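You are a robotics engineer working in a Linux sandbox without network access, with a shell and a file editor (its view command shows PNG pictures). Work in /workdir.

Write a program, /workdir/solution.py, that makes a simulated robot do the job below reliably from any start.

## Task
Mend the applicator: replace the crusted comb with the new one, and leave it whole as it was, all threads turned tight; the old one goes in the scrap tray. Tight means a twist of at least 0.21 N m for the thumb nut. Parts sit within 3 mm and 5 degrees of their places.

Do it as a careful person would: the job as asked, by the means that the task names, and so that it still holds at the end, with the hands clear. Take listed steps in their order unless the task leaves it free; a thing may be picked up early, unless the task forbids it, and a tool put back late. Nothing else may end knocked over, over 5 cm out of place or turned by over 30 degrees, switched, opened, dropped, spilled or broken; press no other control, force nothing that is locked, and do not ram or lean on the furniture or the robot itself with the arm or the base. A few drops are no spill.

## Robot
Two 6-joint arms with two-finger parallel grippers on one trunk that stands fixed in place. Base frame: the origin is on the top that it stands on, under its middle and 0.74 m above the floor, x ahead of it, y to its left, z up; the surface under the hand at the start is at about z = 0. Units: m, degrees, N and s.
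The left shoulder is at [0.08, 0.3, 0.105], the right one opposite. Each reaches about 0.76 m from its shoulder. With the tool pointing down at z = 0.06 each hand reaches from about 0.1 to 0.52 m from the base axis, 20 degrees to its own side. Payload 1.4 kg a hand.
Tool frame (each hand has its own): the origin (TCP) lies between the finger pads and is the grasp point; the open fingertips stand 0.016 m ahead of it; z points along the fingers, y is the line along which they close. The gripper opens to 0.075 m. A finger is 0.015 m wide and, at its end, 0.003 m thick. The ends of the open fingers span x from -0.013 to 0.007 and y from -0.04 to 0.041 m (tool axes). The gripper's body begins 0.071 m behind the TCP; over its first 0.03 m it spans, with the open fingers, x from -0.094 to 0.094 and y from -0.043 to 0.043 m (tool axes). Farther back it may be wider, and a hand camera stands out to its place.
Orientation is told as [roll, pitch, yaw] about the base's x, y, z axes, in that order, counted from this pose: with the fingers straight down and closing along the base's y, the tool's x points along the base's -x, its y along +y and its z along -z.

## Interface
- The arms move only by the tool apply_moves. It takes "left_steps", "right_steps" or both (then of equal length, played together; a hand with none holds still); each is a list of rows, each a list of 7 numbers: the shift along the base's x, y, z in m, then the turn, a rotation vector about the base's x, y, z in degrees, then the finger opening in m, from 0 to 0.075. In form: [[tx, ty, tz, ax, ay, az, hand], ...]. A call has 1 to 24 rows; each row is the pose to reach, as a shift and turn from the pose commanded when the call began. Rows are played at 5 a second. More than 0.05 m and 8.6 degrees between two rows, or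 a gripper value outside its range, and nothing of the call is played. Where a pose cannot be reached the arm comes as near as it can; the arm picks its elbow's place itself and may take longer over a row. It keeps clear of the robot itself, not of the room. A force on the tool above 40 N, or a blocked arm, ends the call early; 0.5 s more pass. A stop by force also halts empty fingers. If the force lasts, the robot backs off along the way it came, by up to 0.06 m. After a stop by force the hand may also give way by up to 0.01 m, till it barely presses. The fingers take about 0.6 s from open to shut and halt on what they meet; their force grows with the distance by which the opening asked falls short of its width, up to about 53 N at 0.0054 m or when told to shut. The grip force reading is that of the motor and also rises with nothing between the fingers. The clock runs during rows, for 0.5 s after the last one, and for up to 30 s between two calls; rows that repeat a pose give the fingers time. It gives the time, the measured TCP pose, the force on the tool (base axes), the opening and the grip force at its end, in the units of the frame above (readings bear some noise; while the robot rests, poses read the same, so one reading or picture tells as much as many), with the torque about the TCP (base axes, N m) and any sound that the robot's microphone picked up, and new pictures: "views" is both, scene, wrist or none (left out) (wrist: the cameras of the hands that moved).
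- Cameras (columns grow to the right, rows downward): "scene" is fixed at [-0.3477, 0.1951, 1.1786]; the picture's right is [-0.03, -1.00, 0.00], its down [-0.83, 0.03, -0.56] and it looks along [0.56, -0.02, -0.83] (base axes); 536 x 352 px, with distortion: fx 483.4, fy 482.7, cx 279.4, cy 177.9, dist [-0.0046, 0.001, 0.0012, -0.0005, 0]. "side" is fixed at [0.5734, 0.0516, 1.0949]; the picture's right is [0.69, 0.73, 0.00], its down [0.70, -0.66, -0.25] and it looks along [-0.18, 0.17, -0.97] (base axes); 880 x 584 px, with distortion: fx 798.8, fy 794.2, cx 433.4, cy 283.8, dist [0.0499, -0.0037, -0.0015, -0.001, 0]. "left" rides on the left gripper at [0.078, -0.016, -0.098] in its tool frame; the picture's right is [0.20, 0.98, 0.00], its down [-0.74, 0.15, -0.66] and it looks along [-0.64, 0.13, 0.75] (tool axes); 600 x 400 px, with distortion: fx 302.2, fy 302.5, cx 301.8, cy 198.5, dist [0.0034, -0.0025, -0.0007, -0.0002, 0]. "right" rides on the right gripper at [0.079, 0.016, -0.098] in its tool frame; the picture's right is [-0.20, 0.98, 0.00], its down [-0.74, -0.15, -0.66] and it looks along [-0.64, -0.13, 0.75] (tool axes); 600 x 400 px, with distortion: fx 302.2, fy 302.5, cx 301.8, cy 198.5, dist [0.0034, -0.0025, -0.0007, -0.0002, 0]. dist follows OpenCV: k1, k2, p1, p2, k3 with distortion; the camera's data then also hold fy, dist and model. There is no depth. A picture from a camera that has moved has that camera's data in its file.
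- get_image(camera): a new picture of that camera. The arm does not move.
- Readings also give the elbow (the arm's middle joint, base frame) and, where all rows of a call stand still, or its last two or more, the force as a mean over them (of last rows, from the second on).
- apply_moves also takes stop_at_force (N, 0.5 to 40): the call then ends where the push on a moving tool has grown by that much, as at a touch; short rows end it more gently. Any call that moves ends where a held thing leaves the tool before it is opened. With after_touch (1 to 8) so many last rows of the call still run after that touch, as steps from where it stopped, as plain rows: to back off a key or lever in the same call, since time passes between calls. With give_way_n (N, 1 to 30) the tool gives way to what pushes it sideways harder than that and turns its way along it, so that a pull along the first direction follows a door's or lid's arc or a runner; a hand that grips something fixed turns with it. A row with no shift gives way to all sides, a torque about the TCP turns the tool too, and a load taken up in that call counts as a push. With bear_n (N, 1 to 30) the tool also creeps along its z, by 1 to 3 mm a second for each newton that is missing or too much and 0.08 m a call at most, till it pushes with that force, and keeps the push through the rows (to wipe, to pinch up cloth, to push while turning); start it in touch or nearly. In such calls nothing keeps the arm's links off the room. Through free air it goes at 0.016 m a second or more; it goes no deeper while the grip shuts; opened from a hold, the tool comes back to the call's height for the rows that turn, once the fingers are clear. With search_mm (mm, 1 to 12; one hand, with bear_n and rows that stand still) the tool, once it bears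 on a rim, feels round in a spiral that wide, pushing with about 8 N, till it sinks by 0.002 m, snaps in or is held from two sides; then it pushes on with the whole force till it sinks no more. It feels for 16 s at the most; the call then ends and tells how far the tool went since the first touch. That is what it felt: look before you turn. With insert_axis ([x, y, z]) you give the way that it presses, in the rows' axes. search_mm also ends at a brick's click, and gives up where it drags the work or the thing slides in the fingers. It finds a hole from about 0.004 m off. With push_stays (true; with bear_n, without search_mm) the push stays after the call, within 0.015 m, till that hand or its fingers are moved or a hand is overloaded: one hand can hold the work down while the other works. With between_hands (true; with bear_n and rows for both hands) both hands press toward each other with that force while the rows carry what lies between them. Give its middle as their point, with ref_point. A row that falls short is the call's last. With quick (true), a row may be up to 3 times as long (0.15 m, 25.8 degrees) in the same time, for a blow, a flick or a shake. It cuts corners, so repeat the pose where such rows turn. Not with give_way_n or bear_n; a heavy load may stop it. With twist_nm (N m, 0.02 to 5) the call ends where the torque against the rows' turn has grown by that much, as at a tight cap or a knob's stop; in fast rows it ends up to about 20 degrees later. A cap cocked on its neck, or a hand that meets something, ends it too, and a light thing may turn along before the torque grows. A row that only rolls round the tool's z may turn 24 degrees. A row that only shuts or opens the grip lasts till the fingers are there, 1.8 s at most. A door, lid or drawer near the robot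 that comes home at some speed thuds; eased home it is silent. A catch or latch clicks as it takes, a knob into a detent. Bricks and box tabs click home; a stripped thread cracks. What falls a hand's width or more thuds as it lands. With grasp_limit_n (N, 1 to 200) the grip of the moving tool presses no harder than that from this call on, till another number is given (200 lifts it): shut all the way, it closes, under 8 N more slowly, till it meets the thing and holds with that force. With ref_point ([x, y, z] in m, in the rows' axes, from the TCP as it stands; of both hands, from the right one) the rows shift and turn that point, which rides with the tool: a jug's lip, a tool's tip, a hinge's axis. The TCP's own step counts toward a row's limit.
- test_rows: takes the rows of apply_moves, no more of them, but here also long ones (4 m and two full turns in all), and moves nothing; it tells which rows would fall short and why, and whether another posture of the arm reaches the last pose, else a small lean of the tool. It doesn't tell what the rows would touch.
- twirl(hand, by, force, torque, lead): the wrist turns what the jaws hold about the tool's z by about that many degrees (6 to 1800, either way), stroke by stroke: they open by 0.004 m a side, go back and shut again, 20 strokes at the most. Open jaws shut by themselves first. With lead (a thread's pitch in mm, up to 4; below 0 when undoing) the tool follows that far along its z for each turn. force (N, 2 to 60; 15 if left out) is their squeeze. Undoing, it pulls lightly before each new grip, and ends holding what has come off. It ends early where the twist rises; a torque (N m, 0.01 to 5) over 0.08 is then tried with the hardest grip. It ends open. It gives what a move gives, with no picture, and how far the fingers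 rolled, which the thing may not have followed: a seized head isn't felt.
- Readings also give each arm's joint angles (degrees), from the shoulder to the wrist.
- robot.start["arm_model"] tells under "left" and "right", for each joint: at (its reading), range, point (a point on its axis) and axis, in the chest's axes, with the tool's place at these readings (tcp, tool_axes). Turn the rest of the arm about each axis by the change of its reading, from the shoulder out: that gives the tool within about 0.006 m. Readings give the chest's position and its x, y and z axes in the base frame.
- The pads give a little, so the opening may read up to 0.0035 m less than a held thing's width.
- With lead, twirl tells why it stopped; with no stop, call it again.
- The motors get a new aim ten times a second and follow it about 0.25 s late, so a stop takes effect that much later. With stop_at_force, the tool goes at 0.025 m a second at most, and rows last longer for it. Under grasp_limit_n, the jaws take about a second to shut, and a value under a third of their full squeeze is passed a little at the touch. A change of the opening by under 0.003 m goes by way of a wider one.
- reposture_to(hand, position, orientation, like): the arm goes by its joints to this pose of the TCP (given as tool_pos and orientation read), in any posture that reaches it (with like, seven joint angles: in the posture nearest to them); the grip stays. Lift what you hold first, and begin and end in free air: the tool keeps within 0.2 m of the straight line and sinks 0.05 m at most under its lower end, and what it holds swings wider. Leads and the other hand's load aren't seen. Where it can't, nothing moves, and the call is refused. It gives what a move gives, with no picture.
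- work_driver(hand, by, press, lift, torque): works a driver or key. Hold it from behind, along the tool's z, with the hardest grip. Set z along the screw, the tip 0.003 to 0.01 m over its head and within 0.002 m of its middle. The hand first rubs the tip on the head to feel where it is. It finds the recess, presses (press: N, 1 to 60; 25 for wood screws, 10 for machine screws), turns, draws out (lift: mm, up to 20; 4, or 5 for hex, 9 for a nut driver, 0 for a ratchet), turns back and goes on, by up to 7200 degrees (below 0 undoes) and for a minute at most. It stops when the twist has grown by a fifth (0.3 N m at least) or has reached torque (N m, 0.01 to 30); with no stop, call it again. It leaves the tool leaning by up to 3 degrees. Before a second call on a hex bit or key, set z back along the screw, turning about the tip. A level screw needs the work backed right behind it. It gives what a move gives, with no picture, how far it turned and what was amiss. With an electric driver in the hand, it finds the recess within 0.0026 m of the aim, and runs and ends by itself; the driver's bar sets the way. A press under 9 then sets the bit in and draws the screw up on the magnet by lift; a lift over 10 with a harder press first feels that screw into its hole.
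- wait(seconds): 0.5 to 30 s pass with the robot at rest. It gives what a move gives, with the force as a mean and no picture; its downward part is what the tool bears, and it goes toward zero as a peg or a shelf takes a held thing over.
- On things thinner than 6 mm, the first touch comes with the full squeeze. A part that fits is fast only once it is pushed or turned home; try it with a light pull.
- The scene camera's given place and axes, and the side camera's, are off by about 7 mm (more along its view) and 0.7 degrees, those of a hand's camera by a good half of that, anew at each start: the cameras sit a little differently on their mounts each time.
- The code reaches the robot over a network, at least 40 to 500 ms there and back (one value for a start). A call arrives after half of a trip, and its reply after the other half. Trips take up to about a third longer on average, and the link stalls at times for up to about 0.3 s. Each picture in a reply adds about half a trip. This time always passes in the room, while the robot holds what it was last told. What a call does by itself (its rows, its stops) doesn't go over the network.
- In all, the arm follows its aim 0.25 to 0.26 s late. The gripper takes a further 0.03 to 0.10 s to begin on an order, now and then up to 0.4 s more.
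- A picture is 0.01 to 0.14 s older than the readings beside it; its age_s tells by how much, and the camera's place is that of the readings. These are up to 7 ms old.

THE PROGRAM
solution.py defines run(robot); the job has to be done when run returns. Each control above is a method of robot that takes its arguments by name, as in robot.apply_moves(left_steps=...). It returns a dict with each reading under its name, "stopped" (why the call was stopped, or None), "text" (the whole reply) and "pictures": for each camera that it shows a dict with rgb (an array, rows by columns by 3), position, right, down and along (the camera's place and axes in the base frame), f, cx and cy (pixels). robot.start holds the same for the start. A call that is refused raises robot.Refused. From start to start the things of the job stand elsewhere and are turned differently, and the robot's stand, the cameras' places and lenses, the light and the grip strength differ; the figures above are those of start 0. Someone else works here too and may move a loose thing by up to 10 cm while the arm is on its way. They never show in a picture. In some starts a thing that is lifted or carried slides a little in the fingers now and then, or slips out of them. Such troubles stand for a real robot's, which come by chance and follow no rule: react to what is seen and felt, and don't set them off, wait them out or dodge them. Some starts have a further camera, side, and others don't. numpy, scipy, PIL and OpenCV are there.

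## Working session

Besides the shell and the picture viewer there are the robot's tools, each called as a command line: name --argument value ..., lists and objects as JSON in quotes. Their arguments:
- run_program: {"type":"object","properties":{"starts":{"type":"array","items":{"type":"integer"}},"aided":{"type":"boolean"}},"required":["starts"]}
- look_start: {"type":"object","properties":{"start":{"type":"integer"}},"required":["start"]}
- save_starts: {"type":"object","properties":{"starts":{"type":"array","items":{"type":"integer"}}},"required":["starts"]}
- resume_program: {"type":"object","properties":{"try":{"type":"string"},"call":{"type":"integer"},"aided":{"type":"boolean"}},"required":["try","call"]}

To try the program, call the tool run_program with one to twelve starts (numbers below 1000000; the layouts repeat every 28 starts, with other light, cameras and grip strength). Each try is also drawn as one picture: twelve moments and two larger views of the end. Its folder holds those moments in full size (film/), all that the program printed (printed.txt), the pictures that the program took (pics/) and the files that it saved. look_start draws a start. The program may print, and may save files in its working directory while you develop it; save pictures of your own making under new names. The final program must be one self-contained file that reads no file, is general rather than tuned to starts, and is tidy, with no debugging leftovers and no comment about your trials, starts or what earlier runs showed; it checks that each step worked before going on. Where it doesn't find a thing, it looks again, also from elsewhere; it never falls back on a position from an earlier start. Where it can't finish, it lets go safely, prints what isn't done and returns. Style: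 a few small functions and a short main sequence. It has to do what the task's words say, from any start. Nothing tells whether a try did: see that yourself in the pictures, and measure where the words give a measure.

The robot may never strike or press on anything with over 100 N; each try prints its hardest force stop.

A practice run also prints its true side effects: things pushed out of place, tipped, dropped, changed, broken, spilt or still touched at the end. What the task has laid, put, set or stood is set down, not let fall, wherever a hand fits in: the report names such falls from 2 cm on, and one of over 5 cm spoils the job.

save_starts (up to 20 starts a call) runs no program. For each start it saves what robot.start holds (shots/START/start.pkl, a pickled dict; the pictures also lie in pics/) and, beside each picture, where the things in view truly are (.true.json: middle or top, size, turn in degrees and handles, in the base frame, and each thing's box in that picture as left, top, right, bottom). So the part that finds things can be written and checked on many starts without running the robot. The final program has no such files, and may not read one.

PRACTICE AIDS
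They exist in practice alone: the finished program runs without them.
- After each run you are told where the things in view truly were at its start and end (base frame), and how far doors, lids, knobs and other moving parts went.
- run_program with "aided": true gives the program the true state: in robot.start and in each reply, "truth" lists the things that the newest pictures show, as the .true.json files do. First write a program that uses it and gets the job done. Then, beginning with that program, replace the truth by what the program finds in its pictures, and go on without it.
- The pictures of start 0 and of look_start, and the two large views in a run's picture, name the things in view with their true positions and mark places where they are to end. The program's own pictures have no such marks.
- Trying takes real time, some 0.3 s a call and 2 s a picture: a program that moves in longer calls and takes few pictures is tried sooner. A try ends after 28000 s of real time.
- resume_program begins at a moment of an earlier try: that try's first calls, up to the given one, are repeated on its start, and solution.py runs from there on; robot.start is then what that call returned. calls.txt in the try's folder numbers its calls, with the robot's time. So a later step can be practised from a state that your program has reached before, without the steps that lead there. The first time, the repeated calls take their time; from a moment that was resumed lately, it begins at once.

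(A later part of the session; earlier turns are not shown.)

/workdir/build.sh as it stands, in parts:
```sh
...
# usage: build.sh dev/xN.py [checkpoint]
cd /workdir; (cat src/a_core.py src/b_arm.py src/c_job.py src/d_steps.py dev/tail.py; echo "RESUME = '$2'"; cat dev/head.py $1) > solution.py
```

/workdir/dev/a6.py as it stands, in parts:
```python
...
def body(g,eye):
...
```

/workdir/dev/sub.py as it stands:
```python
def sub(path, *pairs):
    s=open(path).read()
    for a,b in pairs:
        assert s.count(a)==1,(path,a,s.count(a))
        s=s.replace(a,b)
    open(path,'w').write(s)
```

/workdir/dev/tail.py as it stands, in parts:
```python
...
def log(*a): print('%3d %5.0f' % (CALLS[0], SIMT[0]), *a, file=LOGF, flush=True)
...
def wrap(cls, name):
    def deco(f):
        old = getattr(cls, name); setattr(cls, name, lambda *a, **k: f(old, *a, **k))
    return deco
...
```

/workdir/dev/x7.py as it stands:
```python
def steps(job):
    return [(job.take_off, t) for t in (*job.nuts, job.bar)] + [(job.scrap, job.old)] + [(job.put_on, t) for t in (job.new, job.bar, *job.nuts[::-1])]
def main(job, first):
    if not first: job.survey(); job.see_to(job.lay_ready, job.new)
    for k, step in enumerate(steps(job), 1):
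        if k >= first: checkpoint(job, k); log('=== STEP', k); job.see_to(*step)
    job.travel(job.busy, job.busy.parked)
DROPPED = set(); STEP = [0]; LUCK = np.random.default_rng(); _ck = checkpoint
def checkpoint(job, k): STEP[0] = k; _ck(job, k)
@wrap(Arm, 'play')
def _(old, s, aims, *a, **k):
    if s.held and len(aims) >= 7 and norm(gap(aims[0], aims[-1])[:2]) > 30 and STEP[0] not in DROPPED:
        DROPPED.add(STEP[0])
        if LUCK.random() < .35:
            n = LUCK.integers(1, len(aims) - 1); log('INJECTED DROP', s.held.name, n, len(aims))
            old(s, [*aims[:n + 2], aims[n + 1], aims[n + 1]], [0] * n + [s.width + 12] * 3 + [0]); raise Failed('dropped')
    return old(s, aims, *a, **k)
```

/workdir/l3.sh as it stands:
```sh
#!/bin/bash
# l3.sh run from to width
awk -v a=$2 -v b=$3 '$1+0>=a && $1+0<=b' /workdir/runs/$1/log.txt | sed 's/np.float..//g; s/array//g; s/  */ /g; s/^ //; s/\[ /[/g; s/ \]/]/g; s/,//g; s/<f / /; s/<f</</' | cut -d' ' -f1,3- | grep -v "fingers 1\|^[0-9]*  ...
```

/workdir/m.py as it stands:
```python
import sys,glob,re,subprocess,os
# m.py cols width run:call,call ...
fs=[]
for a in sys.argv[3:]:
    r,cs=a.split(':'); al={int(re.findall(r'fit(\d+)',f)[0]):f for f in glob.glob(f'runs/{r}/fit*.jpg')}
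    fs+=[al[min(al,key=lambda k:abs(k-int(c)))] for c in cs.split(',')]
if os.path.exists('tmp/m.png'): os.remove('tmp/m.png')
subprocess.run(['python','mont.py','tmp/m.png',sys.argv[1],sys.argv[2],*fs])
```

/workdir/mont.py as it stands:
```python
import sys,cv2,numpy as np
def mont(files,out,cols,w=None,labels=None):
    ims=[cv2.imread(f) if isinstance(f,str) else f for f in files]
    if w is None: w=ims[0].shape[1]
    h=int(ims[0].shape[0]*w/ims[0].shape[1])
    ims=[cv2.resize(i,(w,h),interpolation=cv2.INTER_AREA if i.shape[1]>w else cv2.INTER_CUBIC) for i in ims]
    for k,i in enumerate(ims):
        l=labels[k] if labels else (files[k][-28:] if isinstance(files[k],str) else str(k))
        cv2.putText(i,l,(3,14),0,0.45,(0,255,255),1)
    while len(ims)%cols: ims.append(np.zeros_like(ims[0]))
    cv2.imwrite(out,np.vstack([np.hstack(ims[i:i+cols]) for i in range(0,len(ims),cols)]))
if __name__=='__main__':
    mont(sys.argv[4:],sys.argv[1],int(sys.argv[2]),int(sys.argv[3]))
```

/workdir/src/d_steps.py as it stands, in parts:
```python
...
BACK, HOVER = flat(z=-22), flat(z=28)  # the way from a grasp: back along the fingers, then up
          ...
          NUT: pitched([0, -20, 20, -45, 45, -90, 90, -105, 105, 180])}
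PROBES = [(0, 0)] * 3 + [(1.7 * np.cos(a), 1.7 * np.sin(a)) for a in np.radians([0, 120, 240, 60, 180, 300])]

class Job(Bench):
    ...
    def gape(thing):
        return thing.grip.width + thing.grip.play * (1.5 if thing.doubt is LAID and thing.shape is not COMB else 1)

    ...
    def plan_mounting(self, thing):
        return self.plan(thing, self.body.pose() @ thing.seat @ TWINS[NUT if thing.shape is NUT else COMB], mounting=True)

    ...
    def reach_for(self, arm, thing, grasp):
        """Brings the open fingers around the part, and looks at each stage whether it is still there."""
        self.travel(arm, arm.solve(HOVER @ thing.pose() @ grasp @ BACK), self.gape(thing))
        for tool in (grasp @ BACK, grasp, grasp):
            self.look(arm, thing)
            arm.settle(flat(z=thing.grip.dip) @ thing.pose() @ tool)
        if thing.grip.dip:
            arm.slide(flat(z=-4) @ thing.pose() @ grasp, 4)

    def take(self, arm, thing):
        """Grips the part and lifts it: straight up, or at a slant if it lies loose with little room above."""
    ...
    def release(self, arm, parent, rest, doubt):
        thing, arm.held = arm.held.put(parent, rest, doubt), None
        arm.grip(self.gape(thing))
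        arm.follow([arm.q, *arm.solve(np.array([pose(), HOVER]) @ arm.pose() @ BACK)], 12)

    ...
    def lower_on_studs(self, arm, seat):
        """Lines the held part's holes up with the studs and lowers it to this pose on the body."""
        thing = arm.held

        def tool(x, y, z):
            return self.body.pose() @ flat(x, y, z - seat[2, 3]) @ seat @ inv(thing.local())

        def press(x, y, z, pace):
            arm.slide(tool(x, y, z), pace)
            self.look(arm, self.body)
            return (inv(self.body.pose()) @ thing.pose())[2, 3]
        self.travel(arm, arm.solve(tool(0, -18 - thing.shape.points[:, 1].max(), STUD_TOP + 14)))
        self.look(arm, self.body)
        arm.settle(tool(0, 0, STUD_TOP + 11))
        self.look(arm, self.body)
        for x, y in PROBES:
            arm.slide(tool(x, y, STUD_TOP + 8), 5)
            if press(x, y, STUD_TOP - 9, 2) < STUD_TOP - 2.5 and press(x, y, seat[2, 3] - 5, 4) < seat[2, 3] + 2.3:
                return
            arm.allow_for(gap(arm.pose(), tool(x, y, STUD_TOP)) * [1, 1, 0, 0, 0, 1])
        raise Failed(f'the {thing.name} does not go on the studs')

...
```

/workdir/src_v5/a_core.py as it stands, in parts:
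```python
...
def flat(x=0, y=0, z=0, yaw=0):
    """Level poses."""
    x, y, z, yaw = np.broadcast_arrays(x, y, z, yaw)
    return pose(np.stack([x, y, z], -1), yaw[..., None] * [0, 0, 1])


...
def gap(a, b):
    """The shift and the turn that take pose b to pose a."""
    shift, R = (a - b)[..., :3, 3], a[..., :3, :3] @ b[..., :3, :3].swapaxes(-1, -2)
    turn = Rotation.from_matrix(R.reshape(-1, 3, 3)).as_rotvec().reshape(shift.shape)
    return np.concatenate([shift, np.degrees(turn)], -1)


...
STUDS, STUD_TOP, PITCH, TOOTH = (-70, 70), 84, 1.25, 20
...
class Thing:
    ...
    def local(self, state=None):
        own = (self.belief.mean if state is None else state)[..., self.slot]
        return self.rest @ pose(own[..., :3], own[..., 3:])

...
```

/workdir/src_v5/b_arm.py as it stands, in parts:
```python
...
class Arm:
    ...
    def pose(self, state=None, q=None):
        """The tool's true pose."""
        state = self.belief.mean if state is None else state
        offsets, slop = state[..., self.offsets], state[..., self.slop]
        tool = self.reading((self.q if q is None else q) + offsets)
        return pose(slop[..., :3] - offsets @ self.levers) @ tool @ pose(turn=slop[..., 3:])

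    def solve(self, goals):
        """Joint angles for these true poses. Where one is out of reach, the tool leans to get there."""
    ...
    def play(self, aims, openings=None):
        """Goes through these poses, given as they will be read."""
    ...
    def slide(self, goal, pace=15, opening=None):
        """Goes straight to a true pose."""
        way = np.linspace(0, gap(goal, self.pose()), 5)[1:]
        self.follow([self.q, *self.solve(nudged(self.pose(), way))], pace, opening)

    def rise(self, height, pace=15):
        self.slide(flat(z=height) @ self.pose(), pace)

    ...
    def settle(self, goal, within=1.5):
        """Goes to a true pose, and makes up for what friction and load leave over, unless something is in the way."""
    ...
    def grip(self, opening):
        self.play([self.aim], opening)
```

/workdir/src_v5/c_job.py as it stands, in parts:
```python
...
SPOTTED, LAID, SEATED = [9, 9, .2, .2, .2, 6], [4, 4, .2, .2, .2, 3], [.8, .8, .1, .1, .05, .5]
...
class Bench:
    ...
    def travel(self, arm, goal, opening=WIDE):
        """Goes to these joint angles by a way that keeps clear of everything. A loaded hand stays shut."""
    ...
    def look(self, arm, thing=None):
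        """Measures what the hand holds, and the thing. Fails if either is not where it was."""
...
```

```bash
cd /workdir; ./l3.sh 040_start143 178 204 165 | grep -v SPOT; echo; grep -E "^ *(1[6-9]|2[01]) " runs/040_start154/log.txt | sed 's/  */ /g' | cut -c1-330; echo; grep -E "^ *2[0-9][0-9] " runs/040_start145/log.txt | awk '$1>=218 && $1<=238 || $1>=250 && $1<=256 || $1>288' | grep -E "fit|press" | sed 's/  */ /g; s/slide<press<lower_on_studs//; s/,//g' | cut -c1-150
```

```text
183 fit new comb 1 n 215 merit 123 share 0.80 change [1.6 -9.4 0.2 -0.7 0.1 -4.5] local [124.4 -186.6 0.1 -0.1 0. -30.7] off [0. 0.2 0.2 -2.4 1.5 1.3] 0.6s
190 l grip<take 1 at [100.9 -148.4 38.6] err [2.5 -11.9 26.4 -4. 0.4 1.1] F [1.6 -0.6 12.2] Mz -0.02 w 0.1 40.9 j [66.3 93.2 48.8] 
190 !! FAILED take the fingers missed the new comb

 16 22 TEST : row 7, 8, 9, 10 (row 7: the arm would meet the other arm; short by 0.043 m and 4.0 degrees; no clear posture reaches the 
 16 22 > reach_for new comb
 18 32 l travel<travel<reach_for 25 at [228.7 446.9 229.6] err [-0.6 -1.1 -0.7 -0.2 -0.1 -0. ] F [3.5, 0.0, 3.3] Mz 0.06 w 74.7 0.1 j [ 86. 92.3 -68.2] 
 19 37 r travel<reach_for<f 20 at [ 36.6 -159.4 74.9] err [ 3.1 -1.9 2. 0.2 -0.9 -0.4] F [-0.6, -0.8, 1.1] Mz -0.03 w 23.9 0.0 j [ 62.9 101.1 38.8] 
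 20 37 fit new comb 1 n 362 merit 176 share 0.74 change [ 4.3 -36. 2.5 3.2 2.5 3. ] local [ 100.6 -112.9 0. 0. 0.1 59. ] off [ 0. -0.1 -0.2 -3.1 -0.4 -0.8] 0.6s
 20 37 SHARE_OF ('orange', 36, np.float64(0.96))
 20 37 SHARE ('new comb', np.float64(0.73))
 21 40 r slide<settle<reach_for 3 at [ 38. -154.9 50.1] err [-2.2 1.6 5. 0.4 -0.2 0.6] F [-0.8, 0.7, 0.4] Mz -0.04 w 23.9 0.0 j [58.6 99.3 33.7] {'right hand out of reach, approached as far as the arm can': "row 3 (row 3: the arm would meet the robot's body; short by 0.006 m and 1.0 degrees)"}
 21 40 !! FAILED reach_for the arm fell short
 21 40 > free_hand

218 396 fit new comb 1 n 194 merit 120 share 0.85 change [ 0. -0. 0.2 0.1 0. 0. ] local [-18.2 -28.9 23.6 0.8 0.5 -0. ] off [ 0.1 0.4 0.1 -0.2 1. 1.1]
218 396 fit applicator 2 n 33 merit 11 share 0.63 change [-0.1 0.1 -0. 0. -0. -0. ] local [320.7 197.9 -0. -0.1 -0.1 -89.7] off [ 0.1 0.4 0.1 -0.2 1. 
219 400 l  7 at [348.2 217.9 104.4] err [-1.1 1.4 30.6 -0. -1.6 0.2] F [1.6 -2.8 19.5] Mz 0.01 w 9.3 57.8 j [ 69.5 88.8 -67.9] 
220 400 fit new comb 1 n 194 merit 119 share 0.84 change [-0. -0.1 -0.1 0.2 0.1 -0. ] local [-18.2 -28.9 23.6 1.1 0.6 -0.1] off [ 0.1 0.4 0.1 -0.2 1. 
220 400 fit applicator 2 n 31 merit 11 share 0.66 change [ 0.1 -0.1 0.1 0. 0. -0. ] local [320.7 197.9 -0. -0.1 -0.1 -89.7] off [ 0.1 0.4 0.1 -0.2 1. 
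222 406 l  9 at [349.8 217.3 105.4] err [ 0.6 0.7 6.6 0.5 -0.1 0.2] F [2.5 -0.3 3.6] Mz -0.03 w 9.3 57.5 j [ 71.3 88.7 -68. ] 
223 406 fit new comb 1 n 194 merit 118 share 0.84 change [ 0. 0. 0.1 -0. -0.1 0. ] local [-18.2 -28.9 23.7 1.1 0.6 -0. ] off [ 0.1 0.4 0.1 -0.2 1. 1.1
223 406 fit applicator 2 n 32 merit 9 share 0.59 change [-0.2 -0. -0.1 0. -0. -0. ] local [320.7 197.9 -0. -0.1 -0.1 -89.7] off [ 0.1 0.4 0.1 -0.2 1. 
224 408 l  7 at [349.4 217.6 104.5] err [ 0.2 1.1 30.5 0.1 -1.9 0.2] F [1.4 -4.3 20.9] Mz 0.1 w 9.3 57.9 j [ 69.1 89. -67.8] 
225 408 fit new comb 1 n 194 merit 116 share 0.83 change [ 0. -0.1 -0.2 0.2 0.1 -0. ] local [-18.2 -29. 23.5 1.2 0.6 -0.1] off [ 0.1 0.4 0.1 -0.2 1. 1
225 408 fit applicator 2 n 29 merit 11 share 0.69 change [ 0. -0.2 -0. 0. 0. -0. ] local [320.7 197.9 -0. -0.1 -0.1 -89.7] off [ 0.1 0.4 0.1 -0.2 1. 1
227 415 l  9 at [350.1 216.3 105.9] err [ 1. 1.4 7. 0.7 -0.6 -0.1] F [1.4 0.0 3.3] Mz 0.01 w 9.3 58.6 j [ 70.8 89. -67.8] 
228 415 fit new comb 1 n 194 merit 118 share 0.84 change [-0. 0. 0.2 -0.1 -0. 0. ] local [-18.2 -28.9 23.8 1.2 0.6 -0. ] off [ 0.1 0.4 0.1 -0.2 1. 1.1
228 415 fit applicator 2 n 31 merit 7 share 0.52 change [-0.4 0.1 -0.2 0. -0. 0. ] local [320.7 197.9 -0. -0.1 -0.1 -89.7] off [ 0.1 0.4 0.1 -0.2 1. 1
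229 418 l  7 at [349.1 217.4 104.8] err [-0.1 2.5 30.7 0.1 -2.5 -0. ] F [1.8 -2.9 20.1] Mz 0.12 w 9.3 58.2 j [ 68.4 89.3 -67.7] 
230 418 fit new comb 1 n 194 merit 117 share 0.84 change [ 0. -0.1 -0.2 0.2 0. -0. ] local [-18.2 -29. 23.6 1.4 0.6 -0. ] off [ 0.1 0.4 0.1 -0.2 1. 1.
230 418 fit applicator 2 n 29 merit 10 share 0.66 change [ 0.1 -0.3 0.1 0. 0. -0. ] local [320.7 197.9 -0. -0.1 -0.1 -89.7] off [ 0.1 0.4 0.1 -0.2 1. 
232 424 l  9 at [351.3 217.3 106. ] err [ 0.7 -0.2 7. 0.6 -0.5 0. ] F [2.2 -0.4 4.5] Mz 0.02 w 9.3 58.6 j [ 70.8 89. -68. ] 
233 424 fit new comb 1 n 195 merit 119 share 0.84 change [ 0. 0. 0.2 -0.1 -0. 0. ] local [-18.2 -28.9 23.8 1.2 0.6 -0. ] off [ 0.1 0.4 0.1 -0.2 1. 1.1
233 424 fit applicator 2 n 29 merit 10 share 0.64 change [-0.1 0.3 -0.1 -0. -0. -0. ] local [320.7 197.9 -0. -0.1 -0.1 -89.7] off [ 0.1 0.4 0.1 -0.2 1
234 427 l  7 at [350.6 217.1 104.8] err [-0.1 -0.2 30.6 0.1 -2. -0.1] F [1.5 -1.4 20.4] Mz 0.06 w 9.3 57.9 j [ 69. 89.1 -67.9] 
235 427 fit new comb 1 n 194 merit 117 share 0.84 change [ 0. -0.1 -0.3 0.2 0. 0. ] local [-18.2 -29. 23.5 1.4 0.6 0. ] off [ 0.1 0.4 0.1 -0.2 1. 1. ]
235 427 fit applicator 2 n 28 merit 10 share 0.65 change [ 0.1 -0.1 0.1 0. 0. -0. ] local [320.7 197.9 -0. -0.1 -0.1 -89.7] off [ 0.1 0.4 0.1 -0.2 1. 
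237 433 l  9 at [348.5 217.9 105.8] err [ 0.9 0.5 6.8 0.7 -0.5 -0.1] F [1.9 0.1 5.5] Mz 0.01 w 9.3 57.6 j [ 70.8 89.1 -67.8] 
238 433 fit new comb 1 n 195 merit 119 share 0.84 change [-0. 0. 0.3 -0.1 -0. 0. ] local [-18.2 -29. 23.8 1.3 0.6 0.1] off [ 0.1 0.4 0.1 -0.2 1. 1. ] 
238 433 fit applicator 2 n 32 merit 10 share 0.62 change [-0.1 0. -0.2 0. -0. 0. ] local [320.7 197.9 -0. -0.1 -0.1 -89.7] off [ 0.1 0.4 0.1 -0.2 1. 1
250 454 fit new comb 1 n 195 merit 119 share 0.84 change [-0. -0. -0.1 0.1 -0. -0. ] local [-18.3 -29. 23.7 1.5 0.5 0.1] off [ 0.1 0.4 0.1 -0.2 1. 1. 
250 454 fit applicator 2 n 35 merit 15 share 0.71 change [ 0.2 0. -0. -0. 0.1 -0.1] local [320.7 197.9 -0. -0.1 -0.1 -89.7] off [ 0.1 0.4 0.1 -0.2 1. 
252 460 l  9 at [348.5 216.5 105.5] err [ 0.9 0.7 6.2 0.4 -0.6 0.1] F [1.0 -0.3 2.2] Mz 0.02 w 9.3 58.0 j [ 70.5 89. -67.3] 
253 460 fit new comb 1 n 195 merit 119 share 0.84 change [ 0. 0. 0.1 -0.1 0. 0. ] local [-18.2 -29. 23.8 1.4 0.5 0.1] off [ 0.1 0.4 0.1 -0.2 1. 1. ] 0
253 460 fit applicator 2 n 31 merit 11 share 0.67 change [-0.3 -0.2 -0.2 0. -0.1 0.1] local [320.7 197.9 -0. -0.1 -0.1 -89.7] off [ 0.1 0.4 0.1 -0.2 1
254 463 l  7 at [348.4 217.2 104.6] err [ 0.6 1.6 30.3 0.2 -2.8 0.2] F [2.4 -3.5 20.0] Mz 0.15 w 9.3 58.3 j [ 68. 89.6 -67. ] 
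255 463 fit new comb 1 n 194 merit 118 share 0.85 change [-0. -0. -0.2 0.1 -0.1 -0. ] local [-18.2 -29. 23.6 1.5 0.5 0.1] off [ 0.1 0.4 0.1 -0.2 1. 1.
255 463 fit applicator 2 n 37 merit 16 share 0.71 change [ 0. -0.1 0.3 0. 0.1 -0. ] local [320.8 197.9 -0. -0.1 -0.1 -89.7] off [ 0.1 0.4 0. -0.2 1. 1
290 526 fit new comb 1 n 194 merit 115 share 0.83 change [-0. -0. 0.1 0.2 -0. -0. ] local [-19.9 -28.8 23.9 0.4 0. 0.1] off [ 0.1 0.4 0. -0.2 1.1 1.2]
290 526 fit applicator 2 n 162 merit 40 share 0.55 change [ 2.6 -0.4 0.8 0.2 0. 0.1] local [320.3 197.6 -0.1 -0.1 -0.1 -89.3] off [ 0.1 0.3 0.1 -0.2 1
293 530 fit new comb 1 n 193 merit 114 share 0.82 change [ 0. 0. 0.1 0.1 -0. -0. ] local [-19.8 -28.8 24. 0.5 0. 0.1] off [ 0.1 0.3 0.1 -0.2 1. 1.3] 0
293 530 fit applicator 2 n 33 merit 2 share 0.39 change [-0.6 1.2 -0. -0.2 -0.1 -0. ] local [320.4 197.5 -0.1 -0.1 -0.1 -89.4] off [ 0.1 0.4 0. -0.2 1
295 535 l  9 at [349. 218.1 105.9] err [ 0.4 0.1 6.8 0.1 -0.1 -0.2] F [1.6 -0.6 5.7] Mz 0.0 w 9.4 58.7 j [ 72.1 88.6 -68. ] 
296 535 fit new comb 1 n 193 merit 118 share 0.85 change [-0. -0. 0. 0. -0. 0.] local [-19.9 -28.8 24. 0.6 0. 0.1] off [ 0.1 0.3 0.1 -0.2 1. 1.3] 0.3s
296 535 fit applicator 2 n 33 merit -1 share 0.30 change [-0.6 1.3 -0.6 -0.1 -0.1 -0. ] local [320.4 197.5 -0.1 -0.1 -0.1 -89.4] off [ 0.1 0.4 0.1 -0.
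298 540 l  9 at [348.7 218.2 105.9] err [ 0.1 0.2 6.7 0.1 -0. -0.1] F [3.0 -2.8 5.7] Mz 0.03 w 9.4 58.3 j [ 72.1 88.6 -67.8] 
299 540 fit new comb 1 n 193 merit 117 share 0.84 change [-0. -0. 0. 0.1 -0. -0. ] local [-19.9 -28.8 24. 0.6 -0. 0.1] off [ 0.1 0.3 0.1 -0.2 1. 1.3] 
299 540 fit applicator 2 n 34 merit 3 share 0.44 change [-0.8 1.9 -0.7 -0.2 -0.1 -0. ] local [320.5 197.5 -0.1 -0.1 -0.1 -89.4] off [ 0.1 0.4 0.1 -0.2
```

```bash
cd /workdir; grep -E "^ *(18[2-9]|19[0-2]) " runs/040_start143/log.txt | grep " l " | sed 's/  */ /g; s/,//g' | cut -c1-150; grep FIND_AGAIN runs/040_start143/log.txt | cut -c1-100; grep "fit new comb" runs/040_start143/log.txt | awk '$1<30 || $1>190 && $1<215' | sed 's/  */ /g' | cut -c1-130; grep "fit applicator" runs/040_start145/log.txt | awk '$1>200 && $1<219 || $1>299 && $1<312' | sed 's/  */ /g' | cut -c1-130;  grep "press" runs/040_start145/log.txt | awk '$1>298 && $1<312' | sed 's/  */ /g' | cut -c1-130; python m.py 2 640 040_start143:183 040_start145:220,290,296
```

```text
182 296 l slide<settle<reach_for 1 at [ 115.4 -134.9 38.4] err [ 1.2 -2.4 14.4 -0.4 -0.1 0.1] F [0.4 4.4 9.0] Mz -0.05 w 23.6 0.1 j [66.6 93.4 42.7] 
184 297 l slide<settle<reach_for 1 at [ 105.9 -142.1 38.9] err [ 1.9 -1.4 14.9 -0.5 0.1 0.7] F [1.9 -1.9 9.6] Mz 0.02 w 23.6 0.1 j [68.2 93.8 48.9] 
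185 298 l slide<settle<reach_for 1 at [ 106. -142.1 38.6] err [ 2. -1.4 14.6 -0.6 0. 0.5] F [2.3 -3.1 12.7] Mz 0.03 w 23.6 0.1 j [67.9 93.8 48.8] 
186 299 l slide<settle<reach_for 1 at [ 105.7 -142. 38.4] err [ 1.7 -1.3 14.4 -0.6 -0. 0.5] F [2.3 1.7 10.9] Mz 0.04 w 23.6 0.0 j [67.9 93.9 48.8] 
187 300 l slide<settle<reach_for 1 at [ 105.7 -142. 38.5] err [ 1.7 -1.3 14.4 -0.7 -0.1 0.1] F [3.1 -0.3 12.0] Mz 0.03 w 23.6 0.0 j [67.6 94. 48.5] 
188 301 l slide<settle<reach_for 1 at [ 105.7 -142.1 38.4] err [ 1.7 -1.4 14.4 -0.6 -0.1 -0. ] F [3.0 -2.2 14.0] Mz 0.1 w 23.6 0.0 j [67.9 94. 48.3] 
189 301 l slide<settle<reach_for 1 at [ 105.2 -142.1 38.3] err [ 1.2 -1.4 14.3 -0.6 -0.1 0.1] F [4.0 -1.2 14.0] Mz -0.01 w 23.5 0.1 j [67.8 94. 48.5] 
190 302 l grip<take<f 1 at [ 100.9 -148.4 38.6] err [ 2.5 -11.9 26.4 -4. 0.4 1.1] F [1.6 -0.6 12.2] Mz -0.02 w 0.1 40.9 j [66.3 93.2 48.8] 
191 303 l grip<free_hand<f 1 at [ 100.5 -147.1 38.2] err [ 2.1 -10.6 26.1 -3.3 0.3 1. ] F [1.7 3.2 11.2] Mz -0.01 w 9.9 0.1 j [67.2 93.4 48.8] 
192 306 l slide<rise<free_hand 10 at [ 95.5 -145.1 71.9] err [ -5. 2. -15.9 2. 1.3 0.3] F [1.0 -3.7 0.3] Mz -0.01 w 10.0 0.1 j [78.4 92.4 49.4] 
214   340    FIND_AGAIN ('new comb', array([ 101.1, -207.7,   16.8]), 'tilt', np.float64(2.0), 2, []
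 13 20 fit new comb 1 n 419 merit 19 share 0.28 change [ 4.8 -1.2 -3.4 -0.6 0.5 -0.6] local [ 182.6 -153. 0. -0. -0. 143.8] off [-
 13 20 fit new comb 1 n 451 merit 249 share 0.80 change [ 3.5 -0.8 -4. -1.6 -1.5 -0.7] local [ 186.6 -151.1 0. -0.1 0. -36.2] off 
205 377 fit applicator 2 n 167 merit 36 share 0.52 change [ 6.5 1.2 -0.2 -0.3 0.2 -0.1] local [320.7 197.9 -0. -0.1 -0.1 -89.8] of
210 383 fit applicator 2 n 33 merit 7 share 0.52 change [ 0.1 1.1 0.2 -0.2 0. -0. ] local [320.7 197.9 -0. -0.1 -0.1 -89.7] off [ 
213 387 fit applicator 2 n 36 merit 9 share 0.55 change [ 0.1 0.6 -0.3 0. 0. -0. ] local [320.7 197.9 -0. -0.1 -0.1 -89.7] off [ 0
215 390 fit applicator 2 n 34 merit 11 share 0.63 change [ 0.3 0. 0.1 0. 0. -0. ] local [320.7 197.9 -0. -0.1 -0.1 -89.7] off [ 0.
218 396 fit applicator 2 n 33 merit 11 share 0.63 change [-0.1 0.1 -0. 0. -0. -0. ] local [320.7 197.9 -0. -0.1 -0.1 -89.7] off [ 
301 543 fit applicator 2 n 32 merit 11 share 0.64 change [ 0. 0.2 -0.1 -0. 0. -0. ] local [320.5 197.5 -0.1 -0.1 -0.1 -89.4] off [
304 549 fit applicator 2 n 32 merit 9 share 0.60 change [-0.2 0.3 -0.1 -0. -0. 0. ] local [320.5 197.5 -0.1 -0.1 -0.1 -89.4] off [
306 552 fit applicator 2 n 99 merit 37 share 0.68 change [-0. -0.4 -0. -0.2 0. -0.1] local [320.4 197.5 -0.1 -0.1 -0.1 -89.4] off 
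311 559 fit applicator 3 n 621 merit 227 share 0.64 change [ 0.9 0.4 1.8 -0.4 0.2 0.2] local [320.4 197.5 -0.1 -0.1 -0.1 -89.4] of
300 543 l slide<press<lower_on_studs 7 at [347.1 218.6 104.3] err [-1.8 0.9 30. 0. -1.3 -0.2] F [2.5, -3.0, 20.5] Mz 0.04 w 9.4 57
303 549 l slide<press<lower_on_studs 9 at [349.7 217.8 104.6] err [ 1. -0.1 5.8 0.1 -0.1 -0.1] F [2.0, -2.7, 4.6] Mz 0.05 w 9.4 58
305 552 l slide<press<lower_on_studs 7 at [348.4 217.8 76.4] err [-0.3 -0. 2.3 0.1 0.4 0.1] F [2.6, -1.5, 2.9] Mz 0.03 w 9.4 58.5 
```

View /workdir/tmp/m.png

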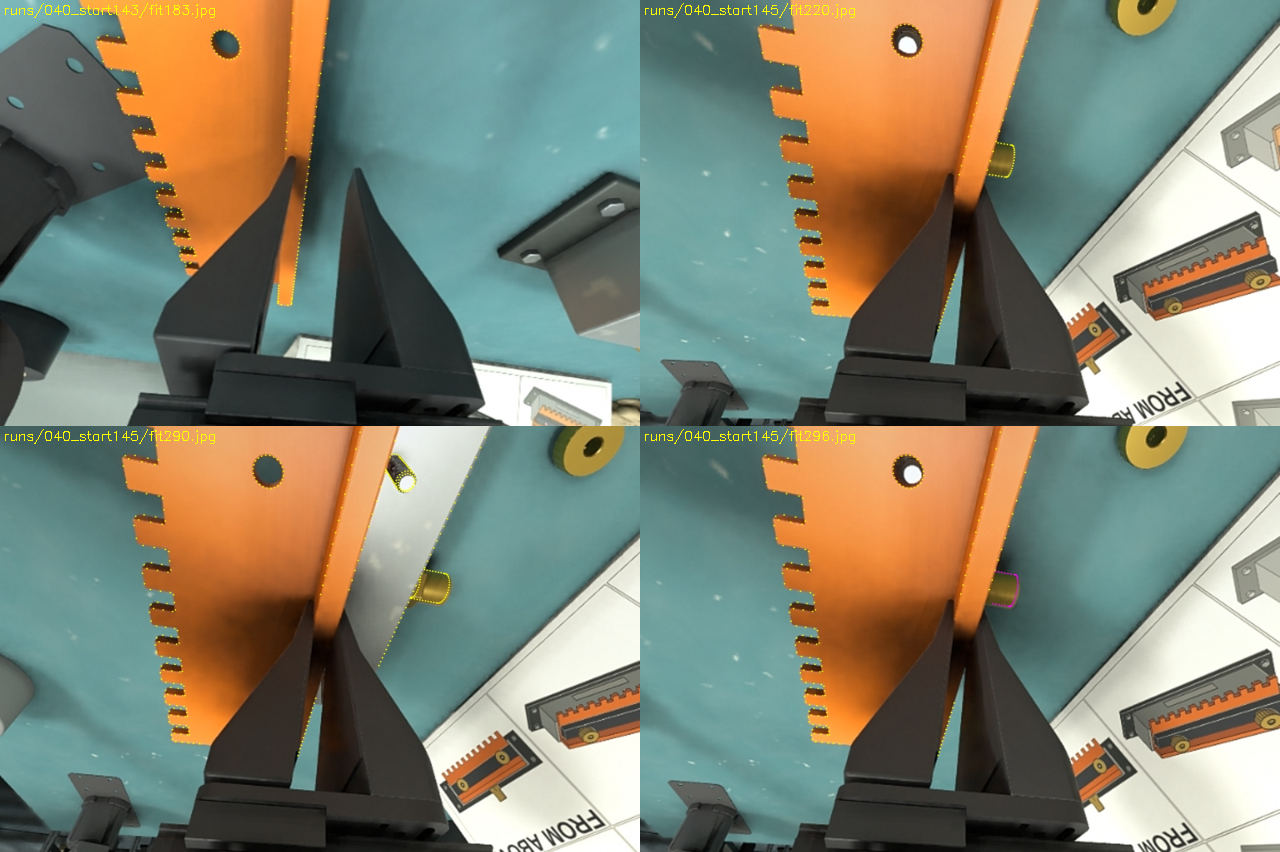

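```bash
cd /workdir; grep -E "^ *(17[0-8]) " runs/040_start143/log.txt | grep -E " l |fit|SHARE" | sed 's/  */ /g; s/,//g' | cut -c1-160; ls runs/040_start145/ck* runs/040_start143/fit17*; python m.py 2 500 040_start143:$(ls runs/040_start143/fit17* | sed 's/.*fit//; s/.jpg//' | paste -sd,)
```

```text
172 287 l travel<reach_for<f 22 at [ 168.4 -101.5 73.6] err [-0.6 -0.6 -0.2 -0.9 0. -0.4] F [0.1 -0.7 0.5] Mz -0.04 w 24.0 0.0 j [69.1 92.4 32.2] 
173 287 fit new comb 1 n 286 merit 153 share 0.82 change [ 23.7 -54.8 -9.1 0.9 -0.4 0. ] local [ 148.7 -172. 0.1 -0.1 -0. -35.9] off [ 0. 0.2 0.2 -2.4 1.5 1.3] 
173 287 SHARE_OF ('orange' 36 np.float64(1.0))
173 287 SHARE ('new comb' np.float64(0.82))
174 289 l slide<settle<reach_for 5 at [ 129.4 -120.9 43.6] err [-0.5 1.6 -2. 0.1 0.3 -0.4] F [0.1 1.2 0.3] Mz -0.03 w 24.0 0.1 j [66.4 92.8 39.4] 
175 290 l slide<settle<reach_for 1 at [ 130. -122.4 44.8] err [ 0.1 0.1 -0.8 -0.1 -0. 0. ] F [0.1 1.4 -0.4] Mz -0.04 w 24.0 0.1 j [66.5 93.1 39.9] 
176 290 fit new comb 1 n 181 merit 101 share 0.78 change [ 9.5 -17. -2.7 -0. -0.1 -0.6] local [ 131. -179.9 0.1 -0.2 0. -35.3] off [ 0. 0.2 0.2 -2.4 1.5 1.3] 0.
176 290 SHARE_OF ('orange' 36 np.float64(0.96))
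176 290 SHARE ('new comb' np.float64(0.78))
177 292 l slide<settle<reach_for 2 at [ 123.3 -126.6 38.6] err [ 8.9 5.7 14.6 -0.3 -0.3 -0. ] F [2.1 5.0 7.7] Mz -0.05 w 23.7 0.1 j [65.6 93.6 41.5] 
178 292 l slide<settle<reach_for 1 at [ 115.9 -134.8 39.1] err [ 1.7 -2.3 14.9 -1.3 -0.5 -0.3] F [0.3 2.6 4.3] Mz -0.03 w 23.6 0.0 j [65.1 93.7 42.3] 
runs/040_start143/fit173.jpg
runs/040_start143/fit176.jpg
runs/040_start145/ck01_call038.pkl
runs/040_start145/ck02_call089.pkl
runs/040_start145/ck03_call141.pkl
runs/040_start145/ck04_call161.pkl
runs/040_start145/ck05_call188.pkl
runs/040_start145/ck06_call312.pkl
runs/040_start145/ck07_call343.pkl
runs/040_start145/ck08_call466.pkl
```

View /workdir/tmp/m.png

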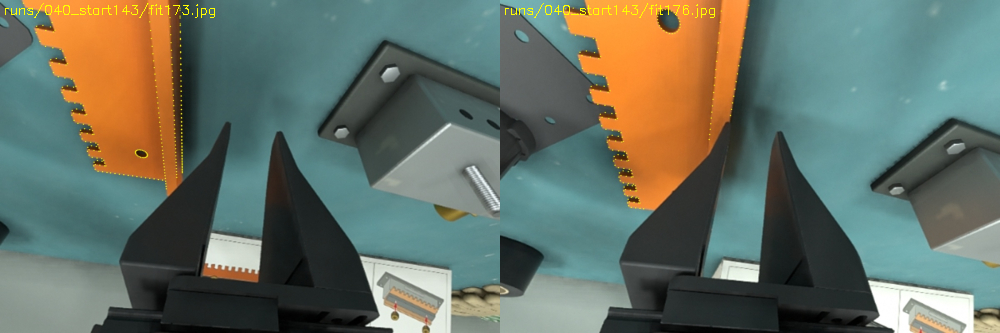

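```bash
cd /workdir; python - <<'E'
exec(open('dev/sub.py').read())
sub('src/d_steps.py',('''        """Brings the open fingers around the part, and looks at each stage whether it is still there."""
        self.travel(arm, arm.solve(HOVER @ thing.pose() @ grasp @ BACK), self.gape(thing))
        for tool in (grasp @ BACK, grasp, grasp):
            self.look(arm, thing)
            arm.settle(flat(z=thing.grip.dip) @ thing.pose() @ tool)
''','''        """Brings the open fingers around the part. They only go down once a look shows them lined up."""
        def goal():
            return flat(z=thing.grip.dip) @ thing.pose() @ grasp

        def lines_up(stage):
            arm.settle(goal() @ stage)
            self.look(arm, thing)
            return norm(gap(goal() @ stage, arm.pose())[:3] * [1, 1, .6]) < 5.5
        self.travel(arm, arm.solve(HOVER @ goal() @ BACK), self.gape(thing))
        self.look(arm, thing)
        for _ in range(4):
            if lines_up(BACK) and lines_up(pose()):
                break
        arm.settle(goal())
'''),
('''        def press(x, y, z, pace):
            arm.slide(tool(x, y, z), pace)
''','''        def press(x, y, z, pace, wiggle=False):
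            arm.slide(tool(x, y, z), pace)
            if wiggle:
                arm.play(arm.aim @ thing.local() @ WIGGLE @ inv(thing.local()))
'''),
('''        for x, y in PROBES:
            arm.slide(tool(x, y, STUD_TOP + 8), 5)
            if press(x, y, STUD_TOP - 9, 2) < STUD_TOP - 2.5 and press(x, y, seat[2, 3] - 5, 4) < seat[2, 3] + 2.3:
''','''        for count, (x, y) in enumerate(PROBES):
            arm.slide(tool(x, y, STUD_TOP + 8), 5)
            entered = press(x, y, STUD_TOP - 9, 2, wiggle=count > 0) < STUD_TOP - 2.5
            if entered and press(x, y, seat[2, 3] - 5, 4) < seat[2, 3] + 2.3:
'''),
("PROBES = ","WIGGLE = flat(yaw=5 * np.sin(np.linspace(0, 2 * np.pi, 17)))\nPROBES = "))
E
cat > dev/x13.py <<'E'
def main(job, first):
    thing = job.new if first == 5 else job.bar
    arm, grasp, seat = job.plan_mounting(thing); seat = inv(job.body.pose()) @ seat
    job.reach_for(arm, thing, grasp); job.take(arm, thing)
    near = flat(70 * np.sign((inv(thing.local()))[0, 0]))
    for err in (flat(yaw=1.3), flat(yaw=-1.3), flat(yaw=2.2), flat(yaw=-2.2), flat(0, 2.5), flat(2.5, 0)):
        log('=== STEP', 9, gap(err, pose()))
        try: job.lower_on_studs(arm, seat @ near @ err @ inv(near))
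        except Failed as e: pass
        arm.rise(125 - arm.pose()[2, 3], 5)
    job.lower_on_studs(arm, seat); job.release(arm, job.body, thing.seat, SEATED)
E
./build.sh dev/x13.py $(ls $PWD/runs/040_start145/ck05*)
```

```text
(no output)
```

resume_program --try "040_start145" --call 188

```text
start 145: the program ran to its end; ended at 554 s after 118 calls; force stops 0; side effects: none; picture: runs/041_start145/film.png
truly, at the start (base frame, m): new comb middle [0.24, -0.178, 0.011], turned -149.0 degrees; clamp bar middle [0.32, 0.2, 0.066], turned -90.0 degrees; thumb nut middle [0.32, 0.27, 0.081], turned -90.0 degrees; thumb nut middle [0.32, 0.13, 0.081], turned -90.0 degrees; crusted comb middle [0.314, 0.2, 0.066], turned -90.0 degrees; comb scrap top [0.305, 0.52, 0.004], turned -90.0 degrees; applicator leaflet middle [0.594, 0.14, 0.133], turned -98.0 degrees; scrap tray middle [0.305, 0.52, 0.015], turned -90.0 degrees; duct tape middle [0.67, -0.3, 0.024], turned -90.0 degrees
truly, at the end (base frame, m): new comb middle [0.314, 0.201, 0.066], turned -90.0 degrees; clamp bar middle [0.117, 0.575, 0.006], turned -100.0 degrees; thumb nut middle [0.431, 0.294, 0.009], turned 11.0 degrees; thumb nut middle [0.285, -0.004, 0.009], turned 20.0 degrees; crusted comb middle [0.31, 0.517, 0.015], turned 90.0 degrees; comb scrap top [0.305, 0.52, 0.004], turned -90.0 degrees; applicator leaflet middle [0.594, 0.14, 0.133], turned -98.0 degrees; scrap tray middle [0.305, 0.52, 0.015], turned -90.0 degrees
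```

```bash
cd /workdir; grep -E "STEP|press|FAILED" runs/041_start145/log.txt | sed 's/\[ */[/g; s/  */ /g; s/slide<press<lower_on_studs/s/; s/press<lower_on_studs<f/W/; s/,//g' | awk '/STEP|FAILED/{printf "\n%s\n",$0;next}{printf "%s%s %s %s %s | ",$4,$5,$7,$8,$9}' | cut -c1-700
```

```text
202 370 === STEP 9 [0. 0. 0. 0. 0. 1.3]
s9 [350. 218.5 104.9] | s7 [349.6 217.9 92.7] | s9 [350. 216.2 104.3] | W17 [348.2 217.1 100.7] | s7 [348.4 216.5 78.8] | 
220 404 === STEP 9 [0. 0. 0. 0. 0. -1.3]
s9 [348.7 215.8 102.3] | s7 [348.6 215.3 78.3] | 
231 422 === STEP 9 [0. 0. 0. 0. 0. 2.2]
s9 [351.3 217. 106.2] | s7 [350.5 217.9 92.9] | s9 [351. 216.3 106.5] | W17 [348.1 216.3 100. | s7 [348.9 215.7 79.9] | 
248 453 === STEP 9 [0. 0. 0. 0. 0. -2.2]
s9 [348.6 213.5 107.4] | s7 [347.6 216. 94.1] | s9 [347.9 213.4 105.6] | W17 [347.5 212.8 101.2] | s7 [347.8 211.9 79.7] | 
265 484 === STEP 9 [0. 2.5 0. 0. 0. 0. ]
s9 [351.3 215.2 108.6] | s9 [351.4 214.3 108.2] | W17 [350.4 215.3 102.5] | s7 [349.4 214.7 79.9] | 
281 512 === STEP 9 [2.5 0. 0. 0. 0. 0. ]
s9 [348.4 213.1 105.6] | s7 [348.3 213.5 80.7] | s9 [350.4 215.1 112.6] | s9 [350.2 215.5 115.6] | W17 [349.3 214.8 105.1] | s6 [349.3 216. 87.8] | 
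```

```bash
cd /workdir; python - <<'E'
exec(open('dev/sub.py').read())
sub('src/d_steps.py',
('''        def press(x, y, z, pace, wiggle=False):
            arm.slide(tool(x, y, z), pace)
            if wiggle:
                arm.play(arm.aim @ thing.local() @ WIGGLE @ inv(thing.local()))
''','''        def height():
'''),
('''        for count, (x, y) in enumerate(PROBES):
            arm.slide(tool(x, y, STUD_TOP + 8), 5)
            entered = press(x, y, STUD_TOP - 9, 2, wiggle=count > 0) < STUD_TOP - 2.5
            if entered and press(x, y, seat[2, 3] - 5, 4) < seat[2, 3] + 2.3:
                return
''','''        for x, y in PROBES:
            arm.slide(tool(x, y, STUD_TOP + 8), 5)
            arm.slide(tool(x, y, STUD_TOP - 9), 2)
            arm.play(arm.aim @ thing.local() @ WIGGLE @ inv(thing.local()))
            if height() < STUD_TOP - 2.5:
                arm.slide(tool(x, y, seat[2, 3] - 5), 4)
                if height() < seat[2, 3] + 2.3:
                    return
'''),
('''"""Lines the held part's holes up with the studs and lowers it to this pose on the body."""''','''"""Lines the held part's holes up with the studs, wiggles it on and lowers it to this pose on the body."""'''))
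E
cat dev/sum.py; cat dev/x7.py | tail -12 | head -3; sed -i 's/^def checkpoint(job, k): STEP\[0\] = k; _ck(job, k)/def checkpoint(job, k): STEP[0] = k; STEP[1:] = [CALLS[0]]; _ck(job, k)/; s/STEP = \[0\]/STEP = [0, 0]/' dev/x7.py; cat >> dev/x7.py <<'E'
@wrap(Bench, 'recognise')
def _(old, s, *a):
    if s.mishaps > 6 or CALLS[0] - STEP[1] > 380: raise RuntimeError('enough')
    return old(s, *a)
E
```

```text
import sys,re,glob,collections,numpy as np
for f in sorted(glob.glob(f'runs/{sys.argv[1]}_start*/log.txt'),key=lambda s:int(re.search(r'start(\d+)',s)[1])):
    L=open(f).read().split('\n');out=[];last=None;sh=collections.defaultdict(list);pk=0
    for l in L:
        if '=== STEP' in l: out.append('|%s'%l.split()[-1])
        m=re.match(r' *(\d+) +\d+ !! FAILED (\w+) (.*)',l)
        if m and (m[1],m[3])!=last: last=(m[1],m[3]);out.append(f'{m[1]}:{m[2][:8]}:'+re.sub(r'the | is not|stopped in row.*?: |; the comm.*','',m[3])[:26])
        m=re.search(r'TWIST (.*)',l)
        if m: out.append('tw'+m[1])
        if 'slide<lower_on_studs' in l and 'settle' not in l: out.append('p')
        m=re.search(r"SHARE(?:_OF)? \('(.*?)', .*?([\d.]+)\)*$",l)
        if m: sh[m[1][-4:]].append(float(m[2]))
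    print(f.split('/')[1],' '.join(out)[:int(sys.argv[2]) if sys.argv[2:] else 400].replace('p p','pp'),'\n    shares',' '.join('%s %.2f/%.2f'%(k,min(v),np.median(v)) for k,v in sh.items()))
        if k >= first: checkpoint(job, k); log('=== STEP', k); job.see_to(*step)
    job.travel(job.busy, job.busy.parked)
DROPPED = set(); STEP = [0]; LUCK = np.random.default_rng(); _ck = checkpoint
```

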